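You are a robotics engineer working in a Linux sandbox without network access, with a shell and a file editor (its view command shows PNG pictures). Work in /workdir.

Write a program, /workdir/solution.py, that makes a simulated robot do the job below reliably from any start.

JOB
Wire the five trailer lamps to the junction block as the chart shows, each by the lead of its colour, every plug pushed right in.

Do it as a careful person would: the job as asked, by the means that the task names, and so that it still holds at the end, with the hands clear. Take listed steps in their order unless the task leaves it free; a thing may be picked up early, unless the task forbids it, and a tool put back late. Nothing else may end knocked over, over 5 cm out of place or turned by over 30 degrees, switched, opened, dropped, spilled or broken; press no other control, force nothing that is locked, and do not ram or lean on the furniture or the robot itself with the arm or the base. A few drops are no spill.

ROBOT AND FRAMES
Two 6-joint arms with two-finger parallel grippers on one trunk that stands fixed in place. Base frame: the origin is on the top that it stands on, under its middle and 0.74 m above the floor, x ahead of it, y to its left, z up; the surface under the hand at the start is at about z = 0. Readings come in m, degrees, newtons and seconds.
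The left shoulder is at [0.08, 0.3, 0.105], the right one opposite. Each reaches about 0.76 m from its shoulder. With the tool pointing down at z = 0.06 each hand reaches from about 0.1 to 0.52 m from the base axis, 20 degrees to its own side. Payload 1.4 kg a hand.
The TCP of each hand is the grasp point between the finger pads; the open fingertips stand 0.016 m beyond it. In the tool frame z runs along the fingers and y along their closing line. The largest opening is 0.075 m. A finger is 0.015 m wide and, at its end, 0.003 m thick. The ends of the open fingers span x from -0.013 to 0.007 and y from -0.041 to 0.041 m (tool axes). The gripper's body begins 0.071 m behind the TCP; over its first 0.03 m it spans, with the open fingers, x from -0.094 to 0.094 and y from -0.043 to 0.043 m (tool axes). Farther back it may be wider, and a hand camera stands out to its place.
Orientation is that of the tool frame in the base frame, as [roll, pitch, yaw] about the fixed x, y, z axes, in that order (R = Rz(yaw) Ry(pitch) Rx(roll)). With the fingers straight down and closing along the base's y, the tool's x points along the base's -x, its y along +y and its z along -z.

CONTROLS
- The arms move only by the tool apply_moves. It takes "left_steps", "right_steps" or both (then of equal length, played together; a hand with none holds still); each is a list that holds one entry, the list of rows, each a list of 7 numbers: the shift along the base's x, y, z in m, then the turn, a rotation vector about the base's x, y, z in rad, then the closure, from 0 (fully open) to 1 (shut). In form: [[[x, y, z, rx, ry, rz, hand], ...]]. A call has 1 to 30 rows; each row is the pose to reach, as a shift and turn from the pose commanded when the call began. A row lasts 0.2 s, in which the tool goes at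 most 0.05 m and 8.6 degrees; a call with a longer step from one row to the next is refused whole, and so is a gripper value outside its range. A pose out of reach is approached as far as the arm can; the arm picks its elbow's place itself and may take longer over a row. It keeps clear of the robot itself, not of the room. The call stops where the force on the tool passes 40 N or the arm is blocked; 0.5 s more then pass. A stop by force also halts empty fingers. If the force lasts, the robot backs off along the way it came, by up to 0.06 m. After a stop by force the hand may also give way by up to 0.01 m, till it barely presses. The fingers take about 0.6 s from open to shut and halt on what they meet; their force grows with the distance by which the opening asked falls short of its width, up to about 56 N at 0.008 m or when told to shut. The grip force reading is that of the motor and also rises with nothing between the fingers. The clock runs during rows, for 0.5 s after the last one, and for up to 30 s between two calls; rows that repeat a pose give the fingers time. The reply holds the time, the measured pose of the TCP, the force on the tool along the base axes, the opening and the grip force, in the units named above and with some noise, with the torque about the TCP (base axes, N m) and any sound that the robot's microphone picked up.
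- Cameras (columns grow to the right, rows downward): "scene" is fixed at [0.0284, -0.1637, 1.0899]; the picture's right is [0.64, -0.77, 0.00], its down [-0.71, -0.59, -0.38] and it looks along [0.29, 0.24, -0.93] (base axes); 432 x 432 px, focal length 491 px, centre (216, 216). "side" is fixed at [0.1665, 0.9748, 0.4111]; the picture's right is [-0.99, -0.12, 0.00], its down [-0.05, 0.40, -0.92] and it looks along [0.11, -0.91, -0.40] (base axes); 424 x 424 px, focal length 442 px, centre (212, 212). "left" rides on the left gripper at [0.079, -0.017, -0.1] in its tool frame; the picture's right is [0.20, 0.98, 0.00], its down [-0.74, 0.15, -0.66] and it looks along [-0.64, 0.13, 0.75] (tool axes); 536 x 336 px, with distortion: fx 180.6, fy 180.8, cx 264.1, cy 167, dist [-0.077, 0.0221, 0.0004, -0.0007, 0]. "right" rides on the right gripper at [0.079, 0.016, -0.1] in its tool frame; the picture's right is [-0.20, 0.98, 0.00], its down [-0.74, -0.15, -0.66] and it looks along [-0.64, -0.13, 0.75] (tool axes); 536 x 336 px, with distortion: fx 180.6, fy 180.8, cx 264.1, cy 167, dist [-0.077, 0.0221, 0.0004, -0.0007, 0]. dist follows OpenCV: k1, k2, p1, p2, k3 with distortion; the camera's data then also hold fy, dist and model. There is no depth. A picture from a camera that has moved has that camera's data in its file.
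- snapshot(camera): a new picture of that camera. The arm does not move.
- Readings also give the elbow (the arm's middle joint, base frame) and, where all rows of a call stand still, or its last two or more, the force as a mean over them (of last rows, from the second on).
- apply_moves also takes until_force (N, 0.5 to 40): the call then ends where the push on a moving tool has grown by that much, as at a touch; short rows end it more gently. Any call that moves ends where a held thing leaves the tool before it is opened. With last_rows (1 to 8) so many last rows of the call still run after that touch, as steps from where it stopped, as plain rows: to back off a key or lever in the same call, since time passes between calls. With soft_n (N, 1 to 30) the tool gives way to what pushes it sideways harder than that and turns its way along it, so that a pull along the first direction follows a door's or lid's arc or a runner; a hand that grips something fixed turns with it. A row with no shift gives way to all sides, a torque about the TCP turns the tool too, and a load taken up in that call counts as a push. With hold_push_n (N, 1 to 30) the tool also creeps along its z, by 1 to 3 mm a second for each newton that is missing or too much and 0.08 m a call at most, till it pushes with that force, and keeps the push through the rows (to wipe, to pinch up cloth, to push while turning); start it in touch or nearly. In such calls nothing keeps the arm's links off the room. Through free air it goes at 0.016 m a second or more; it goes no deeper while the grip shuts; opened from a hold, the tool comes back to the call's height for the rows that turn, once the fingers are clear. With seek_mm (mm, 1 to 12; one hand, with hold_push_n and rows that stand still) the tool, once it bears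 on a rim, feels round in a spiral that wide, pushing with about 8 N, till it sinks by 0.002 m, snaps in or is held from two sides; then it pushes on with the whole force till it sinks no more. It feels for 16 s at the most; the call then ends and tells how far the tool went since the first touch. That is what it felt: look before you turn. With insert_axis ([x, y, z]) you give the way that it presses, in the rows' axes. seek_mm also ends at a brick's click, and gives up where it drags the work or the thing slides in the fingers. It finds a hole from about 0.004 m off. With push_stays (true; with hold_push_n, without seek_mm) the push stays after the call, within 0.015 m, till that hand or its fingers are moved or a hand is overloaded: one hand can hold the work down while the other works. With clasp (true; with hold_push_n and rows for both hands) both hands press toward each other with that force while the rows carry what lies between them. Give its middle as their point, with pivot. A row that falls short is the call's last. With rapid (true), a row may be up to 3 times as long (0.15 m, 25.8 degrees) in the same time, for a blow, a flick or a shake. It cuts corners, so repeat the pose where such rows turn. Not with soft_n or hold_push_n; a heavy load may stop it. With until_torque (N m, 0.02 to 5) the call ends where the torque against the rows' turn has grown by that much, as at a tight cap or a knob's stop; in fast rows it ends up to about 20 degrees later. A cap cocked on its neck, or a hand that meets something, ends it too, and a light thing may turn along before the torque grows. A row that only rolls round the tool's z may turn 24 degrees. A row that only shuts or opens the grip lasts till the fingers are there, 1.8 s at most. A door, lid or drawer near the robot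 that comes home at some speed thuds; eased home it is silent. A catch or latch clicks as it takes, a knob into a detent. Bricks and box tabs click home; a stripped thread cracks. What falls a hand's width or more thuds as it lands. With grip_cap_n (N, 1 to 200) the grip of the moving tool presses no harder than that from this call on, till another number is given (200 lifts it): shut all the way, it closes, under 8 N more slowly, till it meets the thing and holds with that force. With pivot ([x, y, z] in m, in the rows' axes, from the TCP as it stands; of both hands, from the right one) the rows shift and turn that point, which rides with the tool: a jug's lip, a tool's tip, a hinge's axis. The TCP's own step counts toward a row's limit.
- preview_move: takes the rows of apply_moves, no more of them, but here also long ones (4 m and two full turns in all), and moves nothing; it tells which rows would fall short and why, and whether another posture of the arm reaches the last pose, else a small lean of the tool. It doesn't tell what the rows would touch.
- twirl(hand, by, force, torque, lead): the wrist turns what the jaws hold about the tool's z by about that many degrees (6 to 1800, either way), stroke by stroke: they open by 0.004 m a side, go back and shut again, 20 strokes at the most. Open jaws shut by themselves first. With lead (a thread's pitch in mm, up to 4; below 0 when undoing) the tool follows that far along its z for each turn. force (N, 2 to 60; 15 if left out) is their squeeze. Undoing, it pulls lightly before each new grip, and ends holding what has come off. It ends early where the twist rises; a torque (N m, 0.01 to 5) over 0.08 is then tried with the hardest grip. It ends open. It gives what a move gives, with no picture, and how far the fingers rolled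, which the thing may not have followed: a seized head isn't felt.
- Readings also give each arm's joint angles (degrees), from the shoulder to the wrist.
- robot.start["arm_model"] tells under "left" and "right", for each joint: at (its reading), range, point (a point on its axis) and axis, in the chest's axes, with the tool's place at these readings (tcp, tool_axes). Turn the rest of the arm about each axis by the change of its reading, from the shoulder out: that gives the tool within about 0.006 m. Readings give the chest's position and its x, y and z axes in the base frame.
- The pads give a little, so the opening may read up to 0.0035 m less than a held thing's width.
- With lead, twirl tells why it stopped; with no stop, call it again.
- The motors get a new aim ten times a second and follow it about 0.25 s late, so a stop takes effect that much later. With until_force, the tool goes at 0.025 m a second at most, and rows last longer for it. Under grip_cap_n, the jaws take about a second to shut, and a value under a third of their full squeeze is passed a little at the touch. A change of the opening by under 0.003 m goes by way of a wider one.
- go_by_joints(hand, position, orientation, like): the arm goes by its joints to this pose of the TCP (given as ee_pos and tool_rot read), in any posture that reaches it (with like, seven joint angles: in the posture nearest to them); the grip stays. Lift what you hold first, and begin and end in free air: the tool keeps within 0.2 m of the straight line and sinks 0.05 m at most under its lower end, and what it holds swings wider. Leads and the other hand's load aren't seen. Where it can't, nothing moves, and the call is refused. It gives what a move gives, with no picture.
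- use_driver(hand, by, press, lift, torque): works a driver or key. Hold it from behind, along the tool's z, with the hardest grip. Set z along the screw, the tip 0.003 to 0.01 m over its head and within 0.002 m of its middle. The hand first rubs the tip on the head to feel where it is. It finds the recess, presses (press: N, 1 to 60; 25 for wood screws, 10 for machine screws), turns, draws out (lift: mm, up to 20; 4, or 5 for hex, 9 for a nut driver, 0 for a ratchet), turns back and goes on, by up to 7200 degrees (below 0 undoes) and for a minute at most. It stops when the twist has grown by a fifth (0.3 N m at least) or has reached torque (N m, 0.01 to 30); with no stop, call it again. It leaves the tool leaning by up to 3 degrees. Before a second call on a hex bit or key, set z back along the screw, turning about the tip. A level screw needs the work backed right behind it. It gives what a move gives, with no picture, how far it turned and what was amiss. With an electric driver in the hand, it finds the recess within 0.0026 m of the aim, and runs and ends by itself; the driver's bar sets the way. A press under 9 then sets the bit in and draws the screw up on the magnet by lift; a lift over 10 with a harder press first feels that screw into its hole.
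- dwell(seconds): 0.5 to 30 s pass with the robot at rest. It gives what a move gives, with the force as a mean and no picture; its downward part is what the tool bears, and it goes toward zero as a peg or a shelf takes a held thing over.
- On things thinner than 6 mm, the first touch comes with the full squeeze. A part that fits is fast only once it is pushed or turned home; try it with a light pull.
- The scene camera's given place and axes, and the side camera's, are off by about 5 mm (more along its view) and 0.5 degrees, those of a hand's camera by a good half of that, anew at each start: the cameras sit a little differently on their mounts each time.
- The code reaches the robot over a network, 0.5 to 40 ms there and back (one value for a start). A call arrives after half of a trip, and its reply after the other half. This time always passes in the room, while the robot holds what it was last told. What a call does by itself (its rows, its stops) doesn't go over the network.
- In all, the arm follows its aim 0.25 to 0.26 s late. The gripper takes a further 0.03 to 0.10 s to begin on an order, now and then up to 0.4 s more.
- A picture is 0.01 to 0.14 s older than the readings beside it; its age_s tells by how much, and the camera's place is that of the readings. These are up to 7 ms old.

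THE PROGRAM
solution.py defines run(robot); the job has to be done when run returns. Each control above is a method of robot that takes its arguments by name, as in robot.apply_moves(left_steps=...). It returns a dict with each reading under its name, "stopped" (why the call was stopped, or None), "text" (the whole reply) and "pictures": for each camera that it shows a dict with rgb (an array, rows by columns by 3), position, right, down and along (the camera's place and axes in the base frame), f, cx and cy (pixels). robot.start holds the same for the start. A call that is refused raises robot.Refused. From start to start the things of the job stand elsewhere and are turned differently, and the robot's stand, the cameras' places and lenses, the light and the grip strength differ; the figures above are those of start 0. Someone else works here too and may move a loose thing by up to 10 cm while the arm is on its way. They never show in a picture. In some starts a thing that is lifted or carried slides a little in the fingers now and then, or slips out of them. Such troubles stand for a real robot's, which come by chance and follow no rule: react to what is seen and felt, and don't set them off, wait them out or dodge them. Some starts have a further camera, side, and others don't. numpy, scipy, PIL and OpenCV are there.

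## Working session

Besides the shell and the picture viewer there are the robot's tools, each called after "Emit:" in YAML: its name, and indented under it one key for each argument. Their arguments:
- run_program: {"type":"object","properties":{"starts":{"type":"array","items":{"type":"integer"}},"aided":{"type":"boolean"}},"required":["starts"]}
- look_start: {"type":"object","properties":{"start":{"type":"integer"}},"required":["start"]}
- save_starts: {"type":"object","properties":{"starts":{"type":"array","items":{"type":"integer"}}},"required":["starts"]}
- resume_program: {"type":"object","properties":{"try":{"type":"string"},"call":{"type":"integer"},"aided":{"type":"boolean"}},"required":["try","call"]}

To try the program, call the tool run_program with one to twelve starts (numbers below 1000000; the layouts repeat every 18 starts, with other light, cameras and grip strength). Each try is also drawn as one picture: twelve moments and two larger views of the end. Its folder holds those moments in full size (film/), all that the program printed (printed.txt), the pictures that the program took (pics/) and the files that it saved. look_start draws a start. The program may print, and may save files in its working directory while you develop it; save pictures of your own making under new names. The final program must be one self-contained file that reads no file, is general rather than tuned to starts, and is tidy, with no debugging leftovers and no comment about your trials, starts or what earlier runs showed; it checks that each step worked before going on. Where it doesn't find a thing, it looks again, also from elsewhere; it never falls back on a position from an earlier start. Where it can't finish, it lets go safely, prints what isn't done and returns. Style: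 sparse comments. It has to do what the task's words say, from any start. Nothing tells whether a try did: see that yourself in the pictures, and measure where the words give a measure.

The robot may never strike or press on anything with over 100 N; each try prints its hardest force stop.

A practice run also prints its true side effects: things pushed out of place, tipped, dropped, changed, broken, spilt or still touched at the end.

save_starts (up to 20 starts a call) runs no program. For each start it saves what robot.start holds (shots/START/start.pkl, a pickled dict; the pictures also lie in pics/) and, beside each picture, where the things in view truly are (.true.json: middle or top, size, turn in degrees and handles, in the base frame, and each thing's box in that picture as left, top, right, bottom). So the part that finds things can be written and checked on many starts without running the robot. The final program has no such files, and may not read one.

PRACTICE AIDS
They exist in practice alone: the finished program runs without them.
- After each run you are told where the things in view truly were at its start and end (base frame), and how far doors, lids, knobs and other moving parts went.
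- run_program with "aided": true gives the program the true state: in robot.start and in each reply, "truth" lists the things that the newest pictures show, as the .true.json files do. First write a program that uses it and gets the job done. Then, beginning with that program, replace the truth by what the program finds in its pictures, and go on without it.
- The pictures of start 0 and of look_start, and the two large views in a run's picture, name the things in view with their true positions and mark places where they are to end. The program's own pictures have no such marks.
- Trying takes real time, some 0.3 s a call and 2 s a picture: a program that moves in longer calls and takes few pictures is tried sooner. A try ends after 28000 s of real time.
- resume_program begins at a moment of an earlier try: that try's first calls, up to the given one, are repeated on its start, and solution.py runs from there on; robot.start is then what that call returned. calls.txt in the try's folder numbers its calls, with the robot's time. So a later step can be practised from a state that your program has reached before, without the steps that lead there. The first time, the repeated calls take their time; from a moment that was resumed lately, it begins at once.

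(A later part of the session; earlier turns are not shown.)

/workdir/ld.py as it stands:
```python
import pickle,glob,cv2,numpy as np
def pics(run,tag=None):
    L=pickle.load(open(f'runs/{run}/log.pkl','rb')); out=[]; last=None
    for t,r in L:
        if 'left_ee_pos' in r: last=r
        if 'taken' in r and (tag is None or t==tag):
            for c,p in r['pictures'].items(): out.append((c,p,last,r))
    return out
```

```bash
cd /workdir; cat src/c_*.py src/d_plug.py
```

```text
def peak(score):
    """Sub-pixel row and column of the highest inner value, or None if it lies on the border."""
    i, j = np.unravel_index(np.argmax(score), score.shape)
    if not (0 < i < score.shape[0] - 1 and 0 < j < score.shape[1] - 1):
        return None
    top = 2 * score[i, j] + 1e-9
    return (i + 0.5 * (score[i + 1, j] - score[i - 1, j]) / (top - score[i + 1, j] - score[i - 1, j]),
            j + 0.5 * (score[i, j + 1] - score[i, j - 1]) / (top - score[i, j + 1] - score[i, j - 1]))


class Board:
    """The row of lamps and the block: x runs into the sockets, y to the left."""

    PIXEL = 0.0005
    RING = np.exp(-((np.hypot(*np.mgrid[-18:19, -18:19]) * PIXEL - 0.0056) / 0.0014) ** 2).astype(np.float32)

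    def __init__(self, origin, yaw):
        self.origin, self.yaw = np.array(origin, float), yaw
        self.labels, self.sharpness = {}, {}
        self.filled = {}

    @property
    def R(self):
        return about(Z, self.yaw)

    def world(self, local):
        return self.origin + np.asarray(local, float) @ self.R.T

    def local(self, points):
        return (np.asarray(points, float) - self.origin) @ self.R

    def socket(self, name):
        return self.world([0, SOCKETS[name], SOCKET_Z])

    @classmethod
    def from_lenses(cls, views):
        """Coarse place from the red and orange lenses, or None."""
        step, best = 0.004, (0, None)
        for yaw in range(-12, 13, 2):
            points = grid([0.2, -0.8, 0.069], step * Y, step * X, 400, 130) @ about(Z, yaw).T
            total = 0
            for colour in ("red", "orange"):
                seen = sum(v.sample(v.mask(colour), v.project(points)) for v in views)
                seen = np.minimum(seen, 1.5).astype(np.float32)
                for name, width, depth, _, lens in HOUSINGS:
                    if lens == colour:
                        mean = cv2.blur(seen, (round((width - 0.008) / step), round((depth - 0.008) / step)))
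                        total = total + np.roll(mean, (-round(depth / 2 / step), -round(SOCKETS[name] / step)), (0, 1))
            at = np.unravel_index(np.argmax(total), total.shape)
            if total[at] - 0.01 * abs(yaw) > best[0]:
                best = (total[at] - 0.01 * abs(yaw), cls(points[at] * [1, 1, 0], yaw))
        return best[1] if best[0] > 1.2 else None

    def face(self, view, y, z, columns, rows, pose=()):
        """The front plane round (y, z) as a flat grey picture, and which of it can be seen."""
        corner = [0, y + (columns - 1) / 2 * self.PIXEL, z + (rows - 1) / 2 * self.PIXEL]
        uv = view.project(self.world(grid(corner, -self.PIXEL * Y, -self.PIXEL * Z, columns, rows)), *pose)
        return view.sample(view.grey, uv, cv2.INTER_CUBIC), view.visible(uv)

    def match(self, view, pose, y, z, patch, reach):
        """Pixel at which a patch of the front plane shows, or None."""
        rows, columns = patch.shape
        image, seen = self.face(view, y, z, columns + 2 * reach, rows + 2 * reach, pose)
        seen = ndimage.minimum_filter(seen, 5)[reach:-reach, reach:-reach]
        if seen.mean() < (0.75 if patch is self.RING else 0.35) or patch[seen].std() < 0.5 * patch.std():
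            return None
        score = np.nan_to_num(cv2.matchTemplate(image, patch, cv2.TM_CCOEFF_NORMED, mask=seen.astype(np.uint8)))
        at = peak(score)
        if at is None or score.max() < (0.62 if patch is self.RING else 0.8):
            return None
        point = self.world([0, y - (at[1] - reach) * self.PIXEL, z - (at[0] - reach) * self.PIXEL])
        return view.project(point, *pose)

    def candidates(self, view):
        """Pixels that look like a socket's ring or a known label: {feature: (place, pixels, evidence)}."""
        image, seen = self.face(view, -0.06, SOCKET_Z, 1800, 200)
        found = {}
        for key, (y, z, patch) in [("ring", (0, 0, self.RING))] + list(self.labels.items()):
            middle = round((0.39 - y) / self.PIXEL)
            low, high = (0, 1800) if key == "ring" else (max(middle - 90, 0), min(middle + 90, 1800))
            if seen[:, low:high].mean() < 0.1:
                continue
            score = cv2.matchTemplate(image[:, low:high], patch, cv2.TM_CCOEFF_NORMED)
            floor = 0.55 if key == "ring" else 0.75
            i, j = np.nonzero((score == ndimage.maximum_filter(score, 13)) & (score > floor))
            rows, columns = i + patch.shape[0] // 2, j + low + patch.shape[1] // 2
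            keep = seen[rows, columns]
            if not keep.any():
                continue
            local = np.c_[0 * rows, -0.06 + (899.5 - columns) * self.PIXEL, SOCKET_Z + (99.5 - rows) * self.PIXEL]
            hits = view.project(self.world(local[keep])), score[i, j][keep] - floor
            if key == "ring":
                found.update({name: (self.socket(name), hits[0], 2 + 16 * hits[1]) for name in SOCKETS})
            else:
                found[key] = (self.world([0, y, z]), hits[0], 1 + 12 * hits[1])
        return found

    def locate(self, view, pivot, close=False):
        """Corrects the view's camera pose against the board. Gives the features used, if any."""
        sigma = np.repeat((0.006, 0.0012) if close else (0.035, 0.009), 3)
        p0, R0 = view.p.copy(), view.R.copy()

        def pose(x):
            tilt = turn(x[:3] * sigma[:3])
            return pivot + tilt @ (p0 - pivot) + x[3:] * sigma[3:], tilt @ R0

        x = np.zeros(6) if close else self.search(view, pose)
        if x is None:
            return []
        features = {name: (y, SOCKET_Z, self.RING) for name, y in SOCKETS.items() if name not in self.filled}
        features.update(self.labels)
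        for reach in (9, 5):
            hits = {k: self.match(view, pose(x), *v, reach) for k, v in features.items()}
            keys = [k for k in hits if hits[k] is not None]
            if not keys:
                return []
            places = np.array([self.world([0, *features[k][:2]]) for k in keys])
            pixels = np.array([hits[k] for k in keys])
            x = solve(lambda x: ((view.project(places, *pose(x)) - pixels).ravel() / 0.3, x), x, [0.01] * 6, 4)
        view.p, view.R = pose(x)
        return [k for k, miss in zip(keys, np.linalg.norm(view.project(places) - pixels, axis=1)) if miss < 1.0]

    def search(self, view, pose):
        found = [v for k, v in self.candidates(view).items() if k not in self.filled]
        if not found:
            return None
        places = np.array([v[0] for v in found])
        base = view.project(places)
        jac = np.stack([(view.project(places, *pose(d)) - base) / 0.1 for d in 0.1 * np.eye(6)], -1)
        pairs = [(n, uv - base[n], gain) for n, v in enumerate(found) for uv, gain in zip(*v[1:])]
        owner, shift, gain = (np.array(column) for column in zip(*pairs))
        return self.associate(jac[owner], shift, gain, owner)

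    @staticmethod
    def associate(jac, shift, gain, owner):
        """The pose change that best explains the candidates, grown greedily from each likely one."""
        def fits(x, cov):
            spread = jac @ cov @ jac.transpose(0, 2, 1) + 1.5 ** 2 * np.eye(2)
            miss = shift - jac @ x
            inverse = np.linalg.inv(spread)
            return np.einsum("ni,nij,nj->n", miss, inverse, miss), miss, inverse

        first = fits(np.zeros(6), np.eye(6))[0]
        best = (0, None)
        for seed in np.argsort(first / 2 - gain)[:25]:
            x, cov, total, n = np.zeros(6), np.eye(6), 0, seed
            free = np.ones(len(owner), bool)
            cost, miss, inverse = fits(x, cov)
            while free[n] and cost[n] < 14:
                total += gain[n] - cost[n] / 2
                kalman = cov @ jac[n].T @ inverse[n]
                x, cov = x + kalman @ miss[n], cov - kalman @ jac[n] @ cov
                free &= owner != owner[n]
                cost, miss, inverse = fits(x, cov)
                n = np.argmax(np.where(free & (cost < 14), gain - cost / 2, -99))
                if gain[n] < cost[n] / 2:
                    break
            if total > best[0]:
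                best = (total, x)
        return best[1]

    def learn_labels(self, view, rings):
        """Keeps the print over these rings as patches, to steer by once plugs hide the rings."""
        for name in rings:
            for offset in (0.0,) if name.isdigit() else (-0.02, 0.0, 0.02):
                y, z = SOCKETS[name] + offset, SOCKET_Z + (0.018 if name.isdigit() else 0.014)
                ray = self.world([0, y, z]) - view.p
                sharpness = (ray @ self.R[:, 0]) / (ray @ ray)
                image, seen = self.face(view, y, z, 41, 35 if name.isdigit() else 27)
                if seen.all() and image.std() > 0.05 and sharpness > self.sharpness.get((name, offset), 2.0):
                    self.sharpness[name, offset] = sharpness
                    self.labels[name, offset] = (y, z, image)


# Weights on red, green and blue that are high on a lead of that colour and low beside it.
SIGNAL = {"yellow": (0.2, 1.8, -2.0), "green": (-2.5, 2.5, 0.0), "blue": (-1.2, 0.0, 1.2),
          "brown": (5.5, -4.0, -1.5), "white": (0.0, -0.8, 1.8)}


class Plug:
    """front: middle of the barrel's front face; axis: the way that the pin points."""

    def __init__(self, colour, front, axis, score=0.0):
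        self.colour, self.front, self.axis, self.score = colour, np.array(front, float), unit(axis), score
        self.view = None

    def at(self, behind):
        return self.front - np.multiply.outer(behind, self.axis)

    @property
    def middle(self):
        return self.at(BARREL / 2)

    def moved(self, shift, R):
        return Plug(self.colour, shift + R @ self.front, R @ self.axis, self.score)

    def outline(self, eye, from_behind):
        """Points on the outline as seen from eye, a way out of the plug at each, and which of them show."""
        off = eye - self.front
        lengthwise = off @ self.axis
        off = off - lengthwise * self.axis
        near, side = unit(off), unit(np.cross(self.axis, off))
        edge = np.arccos(min(RADIUS / (np.linalg.norm(off) + 1e-9), 0.9))
        far = 0.0 if from_behind else np.pi
        front = np.radians([-66, -48, -30, -12, 12, 30, 48, 66] if from_behind else [-70, -55, -40, 40, 55, 70])
        rear = np.radians([-72, -58, -44, -30, 30, 44, 58, 72])
        stations = np.linspace(0.002, BARREL - 0.002, 7)
        boot = np.tile([0.006, 0.008, 0.010], 2)
        behind = np.r_[0 * front, 0 * rear + BARREL - 0.0005, stations, stations, BARREL + boot]
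        radius = np.r_[np.full(len(front) + len(rear) + 14, RADIUS), boot_radius(boot)]
        angle = np.r_[far + front, np.pi - far + rear, np.repeat([edge, -edge], 7), np.repeat([edge, -edge], 3)]
        out = np.outer(np.cos(angle), near) + np.outer(np.sin(angle), side)
        points = self.at(behind) + radius[:, None] * out
        along = np.tile(self.axis, (len(angle), 1))
        ends = len(front) + len(rear)
        along[:ends] = np.cross(self.axis, out[:ends])
        out[:len(front)] += self.axis
        out[len(front):ends] -= self.axis
        normal = unit(np.cross(along, points - eye))
        slope = np.linalg.norm(off) / (abs(lengthwise + BARREL) + 1e-6)
        shows = np.ones(len(angle), bool)
        shows[len(front):ends] = RADIUS * np.abs(np.sin(rear)) > boot_radius(RADIUS * np.cos(rear) / slope) + 0.001
        shows[-6:] = np.hypot(boot * slope, boot_radius(boot)) > RADIUS + 0.001
        return points, normal * np.sign(np.sum(normal * out, 1))[:, None], shows


def boot_radius(behind):
    return np.maximum(0.0047 - 0.165 * behind, LEAD_RADIUS)


def fit_plug(view, make, count, reaches=(4, 2.5, 1.5), hidden=None):
    """Fits the plug's outline; make(x) gives the plug for count numbers that are each about 0 +- 1."""
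    x = np.zeros(count)
    first = make(x)
    from_behind = (view.p - first.middle) @ first.axis < 0

    def residual(x):
        uv = view.project(make(x).outline(view.p, from_behind)[0])
        return np.sum((uv - pixels) * normal, 1) * sure / 0.5, x

    signal = (view.tone @ np.array(SIGNAL[first.colour])).astype(np.float32)
    for reach in reaches:
        points, out, shows = make(x).outline(view.p, from_behind)
        if hidden:
            shows &= ~hidden(points)
        uv = view.project(points)
        normal = unit(view.project(points + 0.0005 * out) - uv)
        pixels, drop, own = view.edges(signal, uv, normal, reach, view.mask(first.colour))
        sure = ramp(drop, 0.015, 0.12) * (0.4 + 0.6 * own) * shows
        x = solve(residual, x, [0.01] * count, 3, soft=reach)
    plug = make(x)
    miss = residual(x)[0] * 0.5 / np.maximum(sure, 1e-6)
    plug.score = float(np.sum(np.minimum(2 * sure, 1) * (np.abs(miss) < 0.9)) / max(shows.sum(), 12))
    return plug


def on_table(view, guess, height=0.002, reaches=(4, 2.5, 1.5)):
    """Refines a plug that lies at about the guessed height."""
    ray = guess.middle - view.p
    ray = ray / max(-ray[2], 0.01)
    size = 4 * np.linalg.norm(guess.middle - view.p) / view.K[0, 0]

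    def make(x):
        axis = about(Z, 10 * x[2]) @ guess.axis * [1, 1, 0] + 0.05 * x[4] * Z
        middle = guess.middle + 2 * size * np.array([x[0], x[1], 0]) + height * x[3] * ray
        return Plug(guess.colour, middle + unit(axis) * BARREL / 2, axis)

    return fit_plug(view, make, 5, reaches)


def in_hand(view, tcp, tool, held, slack=(0.004, 0.001, 3.0)):
    """Refines a held plug, in the tool's frame; slack: how far it may have slid along, across and turned."""
    eye = (view.p - tcp) @ tool
    across = np.cross(held.axis, Y)

    def make(x):
        axis = about(Y, slack[2] * x[2]) @ held.axis
        pad = held.at(HOLD) + slack[0] * x[0] * held.axis + slack[1] * x[1] * across + 0.0004 * x[3] * Y
        return Plug(held.colour, pad + HOLD * axis, axis).moved(tcp, tool)

    def hidden(points):
        points = (points - tcp) @ tool
        behind = np.zeros(len(points), bool)
        for y in (0.005, 0.0065, 0.009):
            x, _, z = (eye + (points - eye) * ((y * np.sign(eye[1]) - eye[1]) / (points[:, 1] - eye[1]))[:, None]).T
            behind |= (z < 0.0165) & (x < 0.008) & (x > np.interp(-z, -FINGER[:, 0], FINGER[:, 1])) & (z < points[:, 2] + 0.003)
        return behind

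    return fit_plug(view, make, 4, (3, 2, 1.5), hidden).moved(-tool.T @ tcp, tool.T)


def in_socket(view, board, name, colour):
    """The plug that sits in this socket, wholly or partly."""
    def make(x, gap):
        axis = board.R @ unit([1, 0.07 * x[1], 0.07 * x[2]])
        return Plug(colour, board.socket(name) + 0.0005 * board.R @ [0, x[3], x[4]] - (gap + 0.002 * x[0]) * axis, axis)

    fits = [fit_plug(view, lambda x: make(x, gap), 5, (3, 2, 1.5)) for gap in (0.0, 0.005)]
    return max(fits, key=lambda plug: plug.score)


def likeness(view, plugs):
    """How well each plug's shape matches its colour's mask: a filled barrel, a bare rim, a lead behind."""
    front = np.array([p.front for p in plugs])[:, None]
    axis = np.array([p.axis for p in plugs])[:, None]
    ray = unit(front - axis * BARREL / 2 - view.p)
    side = unit(np.cross(axis, ray))
    slant = np.abs(np.sum(axis * ray, -1, keepdims=True))
    bulge = RADIUS * np.minimum(slant / np.sqrt(1.001 - slant ** 2), 3)

    def shown(behind, across, swell=0):
        behind, across = (np.array(v, float)[None, :, None] for v in zip(*itertools.product(behind, across)))
        uv = view.project(front - axis * (behind + swell * bulge) + side * across)
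        return view.sample(view.mask(plugs[0].colour), uv), view.visible(uv)

    def mean(value, seen):
        return (value * seen).sum(1) / np.maximum(seen.sum(1), 1)

    body, body_seen = shown(np.linspace(0.003, 0.026, 6), (-0.004, 0, 0.004))
    rim = mean(*shown((0.004, 0.014, 0.024), (-0.012, 0.012)))
    ahead = mean(*shown((-0.006, -0.012, -0.018), (-0.003, 0, 0.003), -1))
    neck = mean(*shown((0.040, 0.048), (-0.008, 0.008), 1))
    lead, lead_seen = shown((0.034, 0.040, 0.047, 0.054), (-0.002, 0, 0.002))
    lead = mean(lead.reshape(-1, 4, 3).max(2), lead_seen[:, 1::3])
    fill = mean(body, body_seen) * ramp(body_seen.mean(1), 0.3, 0.8)
    return fill * (0.65 + 0.35 * np.minimum(lead / np.maximum(0.8 * fill, 0.1), 1)) - 0.8 * rim - 0.6 * ahead - 0.4 * neck


def find_plugs(view, colour, plausible, middle=(0.27, 0.0, RADIUS), span=(0.27, 0.68)):
    """The plugs of that colour that lie on the table in this picture, likeliest first."""
    step = 0.002
    points = grid(np.subtract(middle, [*span, 0]), step * Y, step * X, round(2 * span[1] / step), round(2 * span[0] / step))
    uv = view.project(points)
    mask = view.sample(view.mask(colour), uv) * view.visible(uv)
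    blob = cv2.GaussianBlur(mask, (0, 0), 2.2) - 0.7 * cv2.GaussianBlur(mask, (0, 0), 8)
    tops = (blob == ndimage.maximum_filter(blob, 9)) & (blob > 0.22) & view.resolves(points)
    spots = (spot for spot in points[tops][np.argsort(-blob[tops])] if plausible(spot, colour))
    found = []
    for spot in itertools.islice(spots, 7):
        guesses = [Plug(colour, spot + toward(a) * (BARREL / 2 + slide), toward(a))
                   for a in range(0, 360, 12) for slide in (-0.008, -0.004, 0, 0.004, 0.008)]
        scores = likeness(view, guesses)
        if scores.max() < 0.2:
            continue
        plug = on_table(view, guesses[np.argmax(scores)])
        plug.score = float(likeness(view, [plug])[0] * (0.5 + 0.5 * plug.score))
        plug.view = view
        if plug.score > 0.25:
            found.append(plug)
    found.sort(key=lambda p: -p.score)
    return [p for n, p in enumerate(found) if all(apart(p.middle, q.middle) > 0.02 for q in found[:n])]


def on_lead(view, colour, point, axis, reach):
    """The nearby stretch of that lead: a point on it, its direction and how well it shows."""
    offsets, turns = np.arange(-reach, reach + 1e-4, 0.0007), np.arange(-30, 31, 5)
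    ways = np.array([about(Z, t) @ axis for t in turns])
    centres = point + np.outer(offsets, np.cross(Z, axis))
    line = centres[:, None, None] + ways[None, :, None] * np.linspace(-0.012, 0.012, 9)[:, None]
    shown = view.sample(view.mask(colour), view.project(line.reshape(-1, 9, 3))).mean(1).reshape(len(offsets), -1)
    merit = ndimage.gaussian_filter(shown, (2.5, 0.7)) * (1 - 0.3 * (offsets / reach) ** 2)[:, None]
    i, j = np.unravel_index(np.argmax(merit), merit.shape)
    return centres[i], ways[j], shown[i, j]


def room(view, colour, point, axis, radius):
    """How far from this point of a lead the next thing lies, on its right and on its left."""
    offsets = np.arange(radius + 0.001, 0.025, 0.001)
    free = []
    for side in (-1, 1):
        uv = view.project(grid(point - 0.007 * axis - (radius - LEAD_RADIUS) * Z + side * offsets[0] * np.cross(Z, axis),
                               0.002 * axis, side * 0.001 * np.cross(Z, axis), 7, len(offsets)))
        own = view.sample(view.mask(colour), uv) * (offsets > radius + 0.006)[:, None]
        taken = np.sort(np.maximum(view.sample(view.clutter(colour), uv), own), 1)[:, -2] > 0.4
        free.append(offsets[np.argmax(taken)] if taken.any() else 0.025)
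    return np.array(free)


class Bench:
    """The table from above, put together from several pictures."""

    STEP = 0.004

    def __init__(self, views, board):
        self.views = views
        self.points = grid([0.04, -0.68, LEAD_RADIUS], self.STEP * Y, self.STEP * X, 341, 120)
        fine = self.points[:, :, None] + 0.001 * np.array([(-1, -1, 0), (-1, 1, 0), (1, -1, 0), (1, 1, 0)])
        clear = board.local(self.points)[..., 0] < -0.008
        self.seen = np.zeros(clear.shape, bool)
        self.shown = {colour: np.zeros(clear.shape, np.float32) for colour in COLOURS}
        for view in views:
            uv = view.project(fine).reshape(len(fine), -1, 2)
            good = view.visible(uv).reshape(fine.shape[:3]).all(2) & view.resolves(self.points) & clear
            self.seen |= good
            for colour, mask in view.leads().items():
                self.shown[colour] = np.maximum(self.shown[colour], view.sample(mask, uv).reshape(fine.shape[:3]).max(2) * good)

    def others(self, colour):
        return np.max([shown for other, shown in self.shown.items() if other != colour], 0) > 0.4

    def clearance(self, colour, points):
        """How far each of these points is from the nearest lead of another colour."""
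        free = ndimage.distance_transform_edt(~self.others(colour)).astype(np.float32) * self.STEP
        return View.sample(free, (points - self.points[0, 0])[..., 1::-1] / self.STEP)

    def trace(self, colour, start):
        """Points every 5 mm along that lead from start on, across hidden stretches, as far as it shows."""
        doubt = ramp(self.shown[colour], 0.5, 0.1) * np.where(self.seen & ~self.others(colour), 8.0, 1.0)
        index = np.arange(doubt.size).reshape(doubt.shape)
        rows, columns = doubt.shape
        links = [(index[:rows - i, max(-j, 0):columns - max(j, 0)].ravel(), index[i:, max(j, 0):columns + min(j, 0)].ravel(),
                  np.hypot(i, j) * self.STEP) for i, j in ((0, 1), (1, -1), (1, 0), (1, 1))]
        a, b = (np.concatenate([link[k] for link in links]) for k in (0, 1))
        length = np.concatenate([np.full(len(link[0]), link[2]) for link in links])
        toll = length * (1 + doubt.flat[a] + doubt.flat[b])
        first = int(np.argmin(apart(self.points, start)))
        cost, before = dijkstra(sparse.csr_matrix((toll, (a, b)), (doubt.size,) * 2), False, first, True, limit=1.3)
        points, support = self.points.reshape(-1, 3), np.zeros(doubt.size)
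        for n in np.argsort(cost)[1:np.isfinite(cost).sum()]:
            support[n] = support[before[n]] + self.STEP * (1 - min(doubt.flat[n] * 1.2, 3))
        chain = [int(np.argmax(support))]
        while before[chain[-1]] >= 0:
            chain.append(before[chain[-1]])
        line = ndimage.gaussian_filter1d(points[chain[::-1]], 1.5, axis=0, mode="nearest")
        run = np.r_[0, np.cumsum(apart(line[1:], line[:-1]))]
        return np.stack([np.interp(np.arange(0, run[-1] + 1e-6, 0.005), run, column) for column in line.T], 1)

    def shows(self, colour, points):
        return View.sample(ndimage.maximum_filter(self.shown[colour], 3), (points - self.points[0, 0])[..., 1::-1] / self.STEP)

    def loose_end(self, colour, known):
        """A stand-in for a plug that doesn't show: where its lead goes out of sight, away from the known end."""
        likeliest = self.points.reshape(-1, 3)[np.argmax(ndimage.gaussian_filter(self.shown[colour], 4))]
        line = self.trace(colour, self.trace(colour, likeliest)[-1] if known is None else known)
        if len(line) < 12:
            return None
        axis = unit(line[-1] - line[-6])
        return Plug(colour, line[-1] + BOOT * axis, axis)
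```

```bash
cd /workdir; cat src/e_arm.py src/f_cell.py
```

```text
SIDE = {"left": 1, "right": -1}
UPPER_ARM, FOREARM = 0.264, 0.2522
LIMITS = np.array([(-125, -70, 0, -74.25, -80, -118), (125, 110, 150, 101.75, 80, 118)])
# N m for each radian that a joint is held off its aim, from the shoulder to the wrist.
STIFFNESS = (300, 300, 300, 12, 12, 12)
# Balls (x, y, z, radius) that fill a finger, y from its pad, and the rest of the hand.
FINGER_BALLS = np.array([(0.005, 0.001, 0.014, 0.002), (-0.004, 0.001, 0.014, 0.002), (-0.017, 0.001, -0.002, 0.002),
                         (0.005, 0.003, -0.002, 0.002), (-0.027, 0.002, -0.018, 0.003), (0.003, 0.005, -0.018, 0.004),
                         (-0.036, 0.005, -0.032, 0.006), (0.001, 0.008, -0.032, 0.007), (-0.003, 0.011, -0.047, 0.011),
                         (-0.035, 0.011, -0.05, 0.011), (-0.072, 0.01, -0.058, 0.018)])
HAND_BALLS = np.array([(-0.055, 0, -0.09, 0.042), (-0.005, 0, -0.09, 0.035), (0.045, 0, -0.11, 0.02),
                       (0.085, 0, -0.107, 0.027), (-0.044, 0, -0.15, 0.042)])


def shoulder_of(hand):
    return np.array([0.06, 0.3 * SIDE[hand], 0.105])


class Posture:
    """The joints of an arm whose tool is at p, R; spare is how many degrees the tightest of them has left."""

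    def __init__(self, hand, p, R):
        self.p, self.R = p, R
        base = shoulder_of(hand)
        centre = p - 0.044 * R[:, 0] - 0.1662 * R[:, 2]
        out = unit((centre - base) * [1, 1, 0])
        across = np.array([-out[1], out[0], 0.0])
        sideways = R[:, 2] @ across
        link = unit(R[:, 2] - sideways * across)
        wrist, shoulder = centre - 0.074 * link, base + 0.02 * out
        r, h = (wrist - shoulder) @ out, wrist[2] - shoulder[2]
        cosine = (r * r + h * h - UPPER_ARM ** 2 - FOREARM ** 2) / (2 * UPPER_ARM * FOREARM)
        bend = np.arccos(np.clip(cosine, -1, 1))
        rise = np.arctan2(r, h) - np.arctan2(FOREARM * np.sin(bend), UPPER_ARM + FOREARM * np.cos(bend))
        pitch = np.arctan2(link @ out, link[2]) % (2 * np.pi) - rise - bend
        pivot = link[2] * out - (link @ out) * Z
        twist = np.arctan2(-(R[:, 1] @ pivot), R[:, 0] @ pivot)
        self.joints = np.array([np.arctan2(out[1], out[0]), rise, bend, pitch, np.arcsin(sideways), twist])
        degrees = np.degrees(self.joints)
        self.spare = min((degrees - LIMITS[0]).min(), (LIMITS[1] - degrees).min(), (0.95 - cosine) * 100)
        elbow = shoulder + UPPER_ARM * (np.sin(rise) * out + np.cos(rise) * Z)
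        self.points = np.array([base, shoulder, elbow, wrist, centre, centre])
        self.axes = np.array([Z, across, across, across, pivot, R[:, 2]])

    @staticmethod
    def pose(hand, joints):
        yaw, rise, bend, pitch, sideways, twist = joints
        out = toward(np.degrees(yaw))
        upper, fore, link, pivot = (np.sin(a) * out + np.cos(a) * Z for a in np.cumsum([rise, bend, pitch, np.pi / 2]))
        z = np.cos(sideways) * link + np.sin(sideways) * np.cross(Z, out)
        x = np.cos(twist) * pivot + np.sin(twist) * np.cross(z, pivot)
        centre = shoulder_of(hand) + 0.02 * out + UPPER_ARM * upper + FOREARM * fore + 0.074 * link
        return centre + 0.044 * x + 0.1662 * z, np.c_[x, np.cross(z, x), z]

    def strained(self, force, at):
        """The pose to command, so that the soft joints press with this force while the tool stays put."""
        p, R = self.p, self.R
        for point, axis, stiffness in reversed(list(zip(self.points, self.axes, STIFFNESS))):
            give = turn(axis * (axis @ np.cross(at - point, force)) / stiffness)
            p, R = point + give @ (p - point), give @ R
        return p, R

    def hand_balls(self, opening):
        finger = FINGER_BALLS + [0, opening / 2, 0, 0]
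        balls = np.r_[finger, finger * [1, -1, 1, 1], HAND_BALLS]
        return np.c_[self.p + balls[:, :3] @ self.R.T, balls[:, 3]]

    def link_balls(self):
        """Balls that fill the links; the first seven are the upper arm."""
        shoulder, elbow, wrist, centre = self.points[1:5]
        line = np.r_[np.linspace(shoulder, elbow, 7), np.linspace(elbow, wrist, 7)[1:], [centre]]
        return np.c_[line, np.r_[np.full(6, 0.038), 0.055, 0.06, 0.055, np.full(3, 0.042), 0.055, 0.055]]


def straight(stations, step):
    """Poses along straight lines through these stations, without the first."""
    poses = []
    for (p, R), (goal, final) in zip(stations, stations[1:]):
        vec = turn_of(final @ R.T)
        count = int(max(np.linalg.norm(goal - p) / step, np.linalg.norm(vec) / 0.11)) + 1
        poses += [(p + share * (goal - p), turn(share * vec) @ R) for share in np.arange(1, count + 1) / count]
    return poses


def swing(hand, stations, step):
    """Poses through these stations with every joint turning evenly, without the first."""
    joints = [Posture(hand, *station).joints for station in stations]
    poses = []
    for start, end in zip(joints, joints[1:]):
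        probe = [Posture.pose(hand, q) for q in np.linspace(start, end, 9)]
        rate = max(max(np.linalg.norm(b[0] - a[0]) / step, np.linalg.norm(turn_of(b[1] @ a[1].T)) / 0.125)
                   for a, b in zip(probe, probe[1:]))
        poses += [Posture.pose(hand, q) for q in np.linspace(start, end, int(8 * rate) + 2)[1:]]
    return poses


def finger_outline(width):
    """Points on the outline of the open fingers as the hand's camera sees it, and a point inside for each."""
    z = np.r_[np.arange(0.010, -0.015, -0.003), -0.018, -0.022, -0.026]
    flare, thick = (np.interp(-z, -FINGER[:, 0], FINGER[:, k]) for k in (1, 2))
    ridge, flank = np.c_[0 * z + 0.007, width / 2 + thick, z], np.c_[flare, 0 * z + width / 2, z]
    tip = np.tile([0.0062, width / 2 + 0.0013, 0.0142], (3, 1))
    points = np.r_[ridge, flank, tip]
    along = np.r_[np.gradient(ridge, axis=0), np.gradient(flank, axis=0), 0 * tip + Y]
    inner = np.r_[flank, ridge, tip - [0.004, 0, 0.008]]
    return [np.r_[a, a * [1, -1, 1]] for a in (points, unit(along), inner)]


class Arm:
    """One arm: its readings, its camera and its moves."""

    def __init__(self, robot, name):
        self.robot, self.name = robot, name
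        self.take(robot.start)
        self.aim, self.opening = (self.p, self.R), self.width
        view = View(robot.start["pictures"][name])
        self.eye = (view.p - self.p) @ self.R, self.R.T @ view.R
        self.mount = np.zeros(3)
        self.fixes = []

    def take(self, reply):
        self.p = np.array(reply[self.name + "_ee_pos"], float)
        self.R = Rotation.from_euler("xyz", reply[self.name + "_tool_rot"], degrees=True).as_matrix()
        self.width = reply[self.name + "_width"]
        self.heard = str(reply.get("heard") or "")

    def look(self):
        view = View(self.robot.snapshot(camera=self.name)["pictures"][self.name])
        self.R = view.R @ self.eye[1].T
        self.p = view.p - self.R @ self.eye[0]
        view.p = view.p + self.R @ self.mount
        view.hide_gripper(self.p, self.R, self.width)
        return view

    def pose_in(self, view):
        """The tool's pose that goes with this view's camera pose."""
        R = view.R @ self.eye[1].T
        return view.p - R @ (self.eye[0] + self.mount), R

    def calibrate(self, views):
        """Finds how the camera sits on its mount, from the outline of the fully open fingers."""
        points, along, inner = finger_outline(0.075)

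        def shown(spots, x):
            return views[0].project(spots, self.eye[0] + 0.003 * x, self.eye[1])

        brightest = np.max([view.grey for view in views], 0)
        x = np.zeros(3)
        for reach in (7, 4, 2, 2):
            uv = shown(points, x)
            normal = unit(shown(points + 0.0005 * along, x) - uv)[:, ::-1] * [1, -1]
            normal *= np.sign(np.sum(normal * (uv - shown(inner, x)), 1))[:, None]
            pixels, drop, _ = views[0].edges(-brightest, uv, normal, reach)
            sure = ramp(drop, 0.04, 0.15) / 0.4
            x = solve(lambda x: (np.sum((shown(points, x) - pixels) * normal, 1) * sure, x), x, [0.01] * 3, 4, reach)
        dbg("mount", self.name, 3 * x, np.median(np.abs(np.sum((shown(points, x) - pixels) * normal, 1))), int((sure > 1).sum()))
        self.mount = 0.003 * x

    def fix(self, p):
        """Shift and tilt from the read pose to the true one, as last measured nearest to p."""
        if not self.fixes:
            return np.zeros(3), np.eye(3)
        return min(reversed(self.fixes), key=lambda f: max(np.linalg.norm(f[0] - p), 0.04))[1:]

    def as_read(self, p, R):
        shift, tilt = self.fix(p)
        return p - shift, tilt.T @ R

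    def play(self, poses, opening=None):
        """Commands these poses, a row each. Tells whether they all ran."""
        self.opening = self.opening if opening is None else opening
        closure = float(np.clip(1 - self.opening / 0.075, 0, 1))
        while poses:
            turns = [turn_of(R @ self.aim[1].T) for _, R in poses[:30]]
            count = next((n for n, vec in enumerate(turns) if n and np.linalg.norm(vec) > 1.9), len(turns))
            rows = [[*map(float, p - self.aim[0]), *map(float, vec), closure] for (p, _), vec in zip(poses[:count], turns)]
            reply = self.robot.apply_moves(**{self.name + "_steps": [rows]})
            self.take(reply)
            if reply["stopped"] or "out of reach" in reply["text"]:
                self.aim = self.p, self.R
                return False
            self.aim, poses = poses[count - 1], poses[count:]
        return True

    def go(self, *stations, step=0.04, opening=None, settle=0):
        """Moves in straight lines through these stations, making up for the joints' present lag."""
        lag, turned = self.aim[0] - self.p, self.aim[1] @ self.R.T
        if np.linalg.norm(lag) < 0.01:
            stations = [(p + lag, turned @ R) for p, R in stations]
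        poses = straight([self.aim, *stations], step)
        return self.play(poses + poses[-1:] * settle, opening)

    def shift(self, by, **options):
        return self.go((self.p + by, self.R), **options)

    def grip(self, opening):
        return self.play([self.aim] * 2, opening)

    def ease(self):
        """Takes the strain off a tool that bears on something."""
        self.play(straight([self.aim, (self.p, self.R)], 0.02))

    def touch_down(self, p, R, doubt):
        """Lowers the hand toward p, which may be off by doubt in height, until the fingertips rest on the table."""
        self.go((p + (doubt + 0.003) * Z, R), step=0.008)
        lag = self.aim[0] - self.p
        for height in np.arange(doubt - 0.003, -0.024, -0.005):
            ran = self.play(straight([self.aim, (p + lag + height * Z, self.aim[1])], 0.003))
            if not ran or self.p[2] > p[2] + height + 0.0033:
                break
        dbg("touch", height * 1e3, (self.p - p) * 1e3)
        self.play(straight([self.aim, (p + lag + (self.p[2] - p[2] - 0.0005) * Z, self.aim[1])], 0.01))


def box_gap(balls, boxes):
    outside = np.maximum(boxes[:, 0] - balls[:, None, :3], balls[:, None, :3] - boxes[:, 1])
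    return (np.linalg.norm(np.maximum(outside, 0), axis=2) + np.minimum(outside.max(2), 0) - balls[:, 3:]).min()


def ball_gap(a, b):
    return (np.linalg.norm(a[:, None, :3] - b[:, :3], axis=2) - a[:, 3:] - b[:, 3]).min()


class Cell:
    """What the arms must keep clear of, and the ways round it."""

    STAND = np.array([((-0.05, -0.05, -1), (0.05, 0.05, 0.09)), ((-0.02, -0.02, -1), (0.02, 0.02, 2))]
                     + [((0.025, y - 0.1, -1), (0.097, y + 0.1, 0.02)) for y in (-0.3, 0.3)]
                     + [((0.02, y - 0.042, -1), (0.105, y + 0.042, 0.14)) for y in (-0.3, 0.3)])
    BOARD = ([((0, SOCKETS[name] - width / 2, -1), (depth, SOCKETS[name] + width / 2, height))
              for name, width, depth, height, _ in HOUSINGS]
             + [((0.13, -0.4, -1), (0.4, 0.3, 0.28)), ((-2, -2, -1), (2, -0.68, 2))])

    def __init__(self, board, arms):
        self.board, self.arms = board, arms

    def fixed_gap(self, balls):
        plugs = [((-0.06, SOCKETS[name] - 0.008, 0.024), (0, SOCKETS[name] + 0.008, 0.042)) for name in self.board.filled]
        local = np.c_[self.board.local(balls[:, :3]), balls[:, 3]]
        return min(box_gap(local, np.array(self.BOARD + plugs)), box_gap(balls, self.STAND))

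    def balls(self, hand):
        arm = self.arms[hand]
        posture = Posture(hand, arm.p, arm.R)
        return np.r_[posture.hand_balls(arm.opening), posture.link_balls()]

    def margins(self, hand, p, R, opening=0.024):
        """Degrees that the joints have left at this pose, and the gap to the nearest thing."""
        posture = Posture(hand, p, R)
        if posture.spare < -6:
            return posture.spare, -1.0
        own, links = posture.hand_balls(opening), posture.link_balls()
        if opening == 0:
            own = np.r_[posture.hand_balls(2 * RADIUS), [(*(p + R @ (PAD + HOLD * attitude(0, LEAN)[0])), 0.012)]]
        moving = np.r_[own, links[4:]]
        other = self.balls(HANDS[1 - HANDS.index(hand)])
        return posture.spare, min(self.fixed_gap(moving), ball_gap(own, links[:7]), ball_gap(moving, other) - 0.01)

    def strain(self, hand, p, R, opening=0.024):
        """How tight this pose is: 0 with room to spare, infinite if it can't be had."""
        spare, gap = self.margins(hand, p, R, opening)
        return np.inf if spare < 3 or gap < 0.001 else float(ramp(spare, 14, 3) + 1.5 * ramp(gap, 0.014, 0.001))

    def screen(self, view):
        """Marks where the arms, the post and the plugs that are home hide the table."""
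        balls = [Posture(hand, arm.p, arm.R).link_balls() for hand, arm in self.arms.items()] + [[(0, 0, 0.02, 0.065)]]
        balls += [[(*self.board.world([-back, SOCKETS[name], SOCKET_Z]), 0.012) for back in (0.005, 0.018, 0.031)]
                  for name in self.board.filled]
        for ball in np.concatenate(balls):
            view.hide_ball(ball[:3], ball[3])
        return view

    def on_bench(self, spot, colour):
        x, y, _ = self.board.local(spot)
        return x < (-0.014 if colour == "white" else 0.03) and -0.66 < y < 0.64 and spot[0] > 0.05

    def above(self, hand, p, R, height, opening=0.024, least=0.001):
        """The highest pose straight over this one, up to that height, that the arm can have."""
        while p[2] < height - 0.005:
            higher = p + min(0.015, height - p[2]) * Z
            spare, gap = self.margins(hand, higher, R, opening)
            if spare < 2 or gap < least:
                break
            p = higher
        return p, R

    def route(self, arm, goal, opening, step):
        """Poses that lead up, across and down to the goal, or None."""
        hand, base = arm.name, shoulder_of(arm.name) * [1, 1, 0]
        ends = [self.margins(hand, *pose, opening) for pose in (arm.aim, goal)]
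        if ends[1][0] < 0.5:
            return None
        least = min(0.004, *(gap - 0.002 for _, gap in ends))
        tightest = min(0.5, ends[0][0] - 0.5)
        up, over = (self.above(hand, *pose, 0.115 if pose[0][2] < 0.095 else 0, opening, least) for pose in (arm.aim, goal))
        twists = [Posture(hand, *pose).joints[5] for pose in (up, over)]

        def easy(share, keep):
            out = ((1 - share) * up[0] + share * over[0] - base) * [1, 1, 0]
            yaw = heading(out) - keep * np.degrees(np.interp(share, (0, 1), twists))
            return base + unit(out) * np.clip(np.linalg.norm(out), 0.26, 0.4) + 0.13 * Z, attitude(yaw, 20)

        def clear(p, R):
            spare, gap = self.margins(hand, p, R, opening)
            floor = min(0.095, *(end[2] + 0.3 * apart(p, end) for end in (up[0], over[0]))) - 0.012
            return spare > tightest and gap > least and p[2] > floor

        for keep, shares in ((1, ()), (0.8, (0.5,)), (0.8, (0.15, 0.85)), (0, (0.5,)), (0, (0, 1)), (0, (0, 0.5, 1))):
            across = swing(hand, [up, *(easy(share, keep) for share in shares), over], step)
            if all(clear(*pose) for pose in across):
                return straight([arm.aim, up], step) + across + straight([over, goal], 0.03)
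        return None
```

```bash
cd /workdir; cat src/g_plan.py; cat devwrap.py mk.py dv.py
```

```text
class Grasp:
    """A way to take a lead, so far behind its plug's front, and where to bring it."""

    def __init__(self, hand, plug, behind, point, axis, flip=0, lean=LEAN, roll=0):
        self.hand, self.plug, self.behind, self.axis = hand, plug, behind, axis
        self.flip, self.lean, self.roll = flip, lean, roll
        self.on_plug = behind < BARREL
        self.radius = RADIUS if self.on_plug else LEAD_RADIUS
        self.point = point * [1, 1, 0] + self.radius * Z
        self.cost, self.socket, self.entry, self.rest = 0.0, None, 0, None

    def pose(self, point=None, axis=None, opening=0.02):
        """The tool's pose with its pads at this point of the lead and its tips on the table."""
        point, axis = (self.point, self.axis) if point is None else (point, axis)
        R = attitude(heading(axis) + self.flip, self.lean, self.roll)
        return point - (R @ PAD) * [1, 1, 0] + (tip_depth(R, opening) - self.radius) * Z, R

    def adapt(self, point, axis):
        """Rolls the hand as need be to reach the lead where it has turned out to lie."""
        for self.roll in sorted(self.roll + np.arange(-12, 13, 4), key=lambda roll: abs(roll - self.roll)):
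            p, R = self.pose(point, axis)
            if abs(self.roll) < 23 and min(Posture(self.hand, p + up * Z, R).spare for up in (-0.005, 0.04)) > 1.5:
                return True
        return False


class Planner:
    """Chooses which plug to take next, with which hand, and where to lay it if it must be taken anew."""

    def __init__(self, cell):
        self.cell, self.board = cell, cell.board
        self.entries = {(hand, name): self.entry(hand, name) for hand in HANDS for name in SOCKETS}
        self.setbacks, self.crowded, self.misses = [], [], []

    def note(self, grasp):
        self.setbacks.append((grasp.plug.colour, grasp.hand, grasp.point))

    def failures(self, colour, hand, point):
        return sum(1 if h == hand else 0.4 for c, h, p in self.setbacks if c == colour and apart(p, point) < 0.017)

    def entry(self, hand, name):
        """Cost and roll of the easiest way for that hand to push a plug into that socket."""
        options = []
        for roll in (0, 10, -10, 20, -20, 28, -28):
            R = attitude(self.board.yaw, LEAN, roll)
            p = self.board.socket(name) - HOLD * self.board.R[:, 0] - R @ PAD
            posture = Posture(hand, p, R)
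            pressed = Posture(hand, *posture.strained(24 * self.board.R[:, 0], self.board.socket(name)))
            spare = min(posture.spare, pressed.spare, Posture(hand, p + [-0.04, 0, 0.06], R).spare)
            options.append((np.inf if spare < 5 else abs(roll) / 30 + ramp(spare, 20, 5), roll))
        return min(options)

    def hover(self, grasp):
        """Where the hand first looks at the lead: well over it, and drawn back from the board."""
        p, R = grasp.pose()
        back = p - 0.012 * ramp(self.board.local(p)[0], -0.07, -0.04) * self.board.R[:, 0]
        return max((self.cell.above(grasp.hand, q, R, p[2] + 0.08) for q in (back, p)), key=lambda pose: round(pose[0][2], 3))

    def rate(self, grasp, point=None, axis=None):
        p, R = grasp.pose(point, axis)
        if Posture(grasp.hand, p + 0.062 * Z, R).spare < 2.5:
            return np.inf
        return self.cell.strain(grasp.hand, p, R) + abs(grasp.roll) / 30

    def direct(self, plug, name):
        """The best grasp from which this plug can go straight into that socket, or None."""
        best = None
        for hand in HANDS:
            extra, entry = self.entries[hand, name]
            extra += 0.8 * self.misses.count((hand, name))
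            for roll in (0, 9, -9, 17, -17):
                if extra + abs(roll) / 30 >= (best.cost if best else np.inf):
                    break
                grasp = Grasp(hand, plug, HOLD, plug.at(HOLD), plug.axis, roll=roll)
                grasp.cost = extra + self.rate(grasp) + 2 * self.failures(plug.colour, hand, grasp.point)
                if grasp.cost < (best.cost if best else np.inf):
                    grasp.socket, grasp.entry, best = name, entry, grasp
        return best

    def handles(self, plug, line, bench):
        """Grasps by which this plug, or the lead behind it, can be moved; the best first."""
        spots = []
        if plug.view:
            free = room(plug.view, plug.colour, plug.at(HOLD), plug.axis, RADIUS)
            spots.append((HOLD, plug.at(HOLD), plug.axis, ramp(free, 0.012, 0.008).sum() * 0.6))
        free, shows = bench.clearance(plug.colour, line), bench.shows(plug.colour, line)
        spots += [(BOOT + 0.005 * k, line[k], unit(line[k - 4] - line[k + 4]), 1 + 1.5 * ramp(free[k], 0.02, 0.004))
                  for k in range(5, min(len(line) - 4, 72), 4) if shows[k - 2:k + 3].min() > 0.4]
        grasps = []
        for (behind, point, axis, cost), hand, flip in itertools.product(spots, HANDS, (0, 180)):
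            options = [Grasp(hand, plug, behind, point, axis, flip, lean, roll)
                       for lean, roll in ((5, 0), (20, 0), (10, 14), (10, -14))]
            for grasp in options:
                grasp.cost = (cost + 6 * behind + self.rate(grasp) + grasp.lean / 100
                              + 2.5 * self.failures(plug.colour, hand, point))
            grasps.append(min(options, key=lambda g: g.cost))
        return sorted((g for g in grasps if g.cost < np.inf), key=lambda g: g.cost)

    def resting_place(self, grasp, source, name, bench):
        """Where to bring the gripped point, so that the plug is then easy to take for that socket."""
        plug = grasp.plug
        spots = grid([0.16, -0.5, grasp.radius], 0.02 * Y, 0.02 * X, 52, 14).reshape(-1, 3)
        if grasp.on_plug:
            yaws = np.repeat(np.arange(-100, 101, 20), len(spots))
            ends = spots = np.tile(spots, (11, 1))
            axes = np.c_[np.cos(np.radians(yaws)), np.sin(np.radians(yaws)), 0 * yaws]
            cost = 0.7 * (1 - np.sum(axes * unit(spots - source), 1)) + np.abs(yaws) / 300
        else:
            axes = unit((plug.middle - spots) * [1, 1, 0])
            ends = spots + axes * (grasp.behind - HOLD)
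            cost = np.where(apart(spots, plug.middle) > grasp.behind + 0.035, 0.0, np.inf)
        free = bench.clearance(plug.colour, np.stack([ends - 0.01 * axes, ends, ends + 0.02 * axes], 1)).min(1)
        cost += 3 * apart(spots, grasp.point) + 2.5 * ramp(free, 0.035, 0.008) + ramp(free, 0.07, 0.03) / 3
        cost += 2 * ramp(self.board.local(ends)[:, 0], -0.1, -0.05) + 2 * apart(ends, self.board.socket(name))
        cost[(self.board.local(spots)[:, 0] > -0.05) | (apart(ends, plug.at(HOLD)) < 0.03)] = np.inf
        for other, colour in self.board.filled.items():
            if colour == plug.colour:
                cost[apart(spots, self.board.socket(other)) > LEAD_LENGTH - grasp.behind - 0.05] = np.inf
        found, good = [], 0
        for k in np.argsort(cost)[:500]:
            if cost[k] == np.inf or good > 4:
                break
            strain = self.rate(grasp, spots[k], axes[k])
            if strain > 0.9:
                continue
            ways = (about(Z, a) @ axes[k] for a in (0, 15, -15))
            onward = [self.direct(Plug(plug.colour, ends[k] + HOLD * way, way), name) for way in ways]
            if all(onward):
                good += 1
                found.append((cost[k] + strain + np.mean([g.cost for g in onward]), k))
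            elif apart(ends[k], [0.28, 0, 0]) < apart(plug.middle, [0.28, 0, 0]) - 0.05:
                found.append((cost[k] + strain + 4, k))
        if not found:
            return None
        total, k = min(found)
        return spots[k], axes[k], total

    def relay(self, plug, name, bench):
        """The best way to lay this plug somewhere else, or None."""
        line = bench.trace(plug.colour, plug.at(BOOT))
        source = line[min(len(line) - 1, 50)] if len(line) > 12 else plug.at(0.2)
        best = None
        for n, grasp in enumerate(self.handles(plug, line, bench)[:14]):
            if best and (grasp.cost + 1 > best.cost or n > 5):
                break
            found = self.resting_place(grasp, source, name, bench)
            if found:
                grasp.rest, grasp.cost = found[:2], grasp.cost + found[2]
                best = grasp if best is None or grasp.cost < best.cost else best
        return best

    def choose(self, plugs, open_sockets, views):
        """The next grasp, or None. Plugs near the board go first, before leads are laid over them."""
        options = []
        for plug in plugs:
            names = sorted(open_sockets[plug.colour], key=lambda name: -SOCKETS[name])
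            mates = [p for p in plugs if p.colour == plug.colour and p is not plug]
            leftmost = plug.middle[1] > mates[0].middle[1] if mates else plug.axis[1] > 0
            name = names[0 if leftmost else -1]
            order = -8 * self.board.local(plug.middle)[0] + 2 * ramp(plug.score, 0.6, 0.3)
            for other in plugs:
                x, y, _ = self.board.local(other.middle)
                order += (other is not plug) * ramp(x, -0.15, -0.1) * ramp(abs(y - SOCKETS[name]), 0.1, 0.05)
            grasp = plug.view and self.direct(plug, name)
            crowded = any(colour == plug.colour and apart(point, plug.at(HOLD)) < 0.012 for colour, point in self.crowded)
            if grasp and grasp.cost < 3.5 and not crowded:
                tight = room(plug.view, plug.colour, plug.at(HOLD), plug.axis, RADIUS).min()
                options.append((order + 0.5 * grasp.cost + 1.5 * ramp(tight, 0.016, 0.009), plug, name, grasp))
            options.append((order + 2 + 0.7 * sum(c == plug.colour for c, _, _ in self.setbacks), plug, name, None))
        dbg("options", " ".join("%s>%s%s:%.1f" % (p.colour[:2], n, "" if g else "(relay)", c) for c, p, n, g in sorted(options, key=lambda o: o[0])[:6]))
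        bench = None
        for _, plug, name, grasp in sorted(options, key=lambda option: option[0]):
            if not grasp:
                bench = bench or Bench(views, self.board)
                grasp = self.relay(plug, name, bench)
            if grasp:
                return grasp
        return None


import pickle as _pk, time as _tm, traceback as _tb
_LOG = []
_T0 = _tm.time()
def dbg(*a):
    s = ' '.join(np.array2string(x, precision=1, suppress_small=True) if isinstance(x, np.ndarray) else ('%.3f' % x if isinstance(x, float) else str(x)) for x in a)
    with open('dbg.txt', 'a') as f: f.write('[%d] %s\n' % (_Proxy.n, ' '.join(s.split(' ')).replace('   ', ' ').replace('  ', ' ')))
def keep(tag, **k):
    _LOG.append(('keep', _Proxy.n, tag, k))
def truth(colour, near):
    T = [t for t in (_Proxy.me.truth or []) if t['name'] == colour + ' plug']
    if not T: return None
    t = min(T, key=lambda t: np.linalg.norm(np.array(t['centre']) - near))
    return '(%.0f %.0f %.0f) tilt %s' % (*(np.array(t['centre']) * 1e3), t['tilt'])
class _Proxy:
    n = 0
    def __init__(s, robot):
        _Proxy.me = s; s._r = robot; s.start = robot.start; s.Refused = robot.Refused; s.truth = robot.start.get('truth'); _LOG.append(('start', 0, {}, s._strip(robot.start)))
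    def _strip(s, r):
        r = dict(r)
        if 'pictures' in r: r['pictures'] = {c: {k: v for k, v in p.items() if k != 'rgb'} for c, p in r['pictures'].items()}
        return r
    def __getattr__(s, name):
        f = getattr(s._r, name)
        def call(**k):
            r = f(**k); _Proxy.n += 1
            _LOG.append((name, _Proxy.n, k, s._strip(r)))
            if 'truth' in r: s.truth = r['truth']
            if name == 'apply_moves':
                h = 'left' if 'left_steps' in k else 'right'; rows = k[h + '_steps'][0]
                extra = [l for l in r['text'].split('\n') if ':' not in l[:22] or l.startswith('sound')]
                dbg('   mv', h[0], len(rows), np.array(rows[-1][:3]) * 1e3, np.degrees(rows[-1][3:6]), {a: b for a, b in k.items() if 'steps' not in a} or '', '-> t%.1f' % r['time'], np.array(r[h + '_ee_pos']) * 1e3, 'F', np.array(r[h + '_ft_force']), 'w%.1f' % (r[h + '_width'] * 1e3), (r['stopped'] or '')[:75], r.get('heard', '') or '')
            return r
        return call
_run = run
def run(robot):
    try:
        _run(_Proxy(robot))
    except Exception:
        dbg(_tb.format_exc()); print(_tb.format_exc()[-600:])
    finally:
        dbg('real', _tm.time() - _T0)
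        _pk.dump(_LOG, open('log.pkl', 'wb'))
import sys,glob
s=''.join(open(f).read() for f in sorted(glob.glob('/workdir/src/[a-y]_*.py')))
for f in sys.argv[1:]: s+=open(f).read()
s+=open('/workdir/devwrap.py').read()
compile(s,'x','exec'); open('/workdir/solution.py','w').write(s); print(len(s.split('\n')),'lines')
import os,glob
os.environ['OPENBLAS_NUM_THREADS']='1'
def source(): return ''.join(open(f).read() for f in sorted(glob.glob('/workdir/src/[a-y]_*.py')))
exec(compile(source(),'core','exec'))
from mont import mont
def dbg(*a): print(*a)
def keep(*a,**k): pass
def truth(*a): return None
from ld import pics
import pickle,json
np.set_printoptions(precision=2,suppress=True,linewidth=200)
BGR=dict(yellow=(0,255,255),white=(255,255,255),brown=(40,90,200),green=(0,220,0),blue=(255,90,0),red=(200,0,200),orange=(0,140,255))
def seg(v):
    return np.clip(sum(v.mask(c)[...,None]*np.array(BGR[c]) for c in BGR),0,255).astype(np.uint8)
def bgr(v): return np.clip(v.rgb[:,:,::-1],0,255).astype(np.uint8).copy()
def rpy(a): return Rotation.from_euler('xyz',a,degrees=True).as_matrix()
def hview(h,p,L):
    v=View(p); v.tcp=np.array(L[h+'_ee_pos']); v.tool=rpy(L[h+'_tool_rot']); v.hide_gripper(v.tcp,v.tool,L[h+'_width']); return v
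class Run:
    def __init__(s,name):
        s.dir=glob.glob(f'/workdir/runs/{name}*')[0] if not os.path.isdir(f'/workdir/runs/{name}') else f'/workdir/runs/{name}'
        s.L=pickle.load(open(s.dir+'/log.pkl','rb')); s.shots={}; s.keeps={}; s.calls={}; last=None
        for kind,n,a,r in s.L:
            if kind=='keep': s.keeps.setdefault(n,[]).append((a,r)); continue
            s.calls[n]=(kind,a,r)
            if 'left_ee_pos' in r: last=r
            if kind=='snapshot': s.shots[n]=(a['camera'],r,last)
        s.files=dict(zip(sorted(s.shots),sorted(f for f in glob.glob(s.dir+'/pics/*.png') if '/000_' not in f)))
    def view(s,n):
        c,r,L=s.shots[n]; p=dict(r['pictures'][c]); p['rgb']=cv2.imread(s.files[n])[:,:,::-1]
        v=hview(c,p,L) if c in HANDS else View(p); v.cam=c; v.truth=r.get('truth'); v.L=L; return v
def crop(v,box=(190,90,340,230),k=4,plugs=(),flip=True,label=None):
    x0,y0,x1,y1=box; im=cv2.resize(bgr(v)[y0:y1,x0:x1],None,fx=k,fy=k,interpolation=cv2.INTER_CUBIC)
    for p in plugs:
        for u in v.project(p.outline(v.p,(v.p-p.middle)@p.axis<0)[0]): cv2.circle(im,tuple(np.round((u-[x0,y0]+0.5)*k-0.5).astype(int)),1,(0,0,255),-1)
    if flip: im=im[::-1,::-1].copy()
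    if label is not None: cv2.putText(im,str(label),(4,18),0,0.6,(0,255,255),2)
    return im
```

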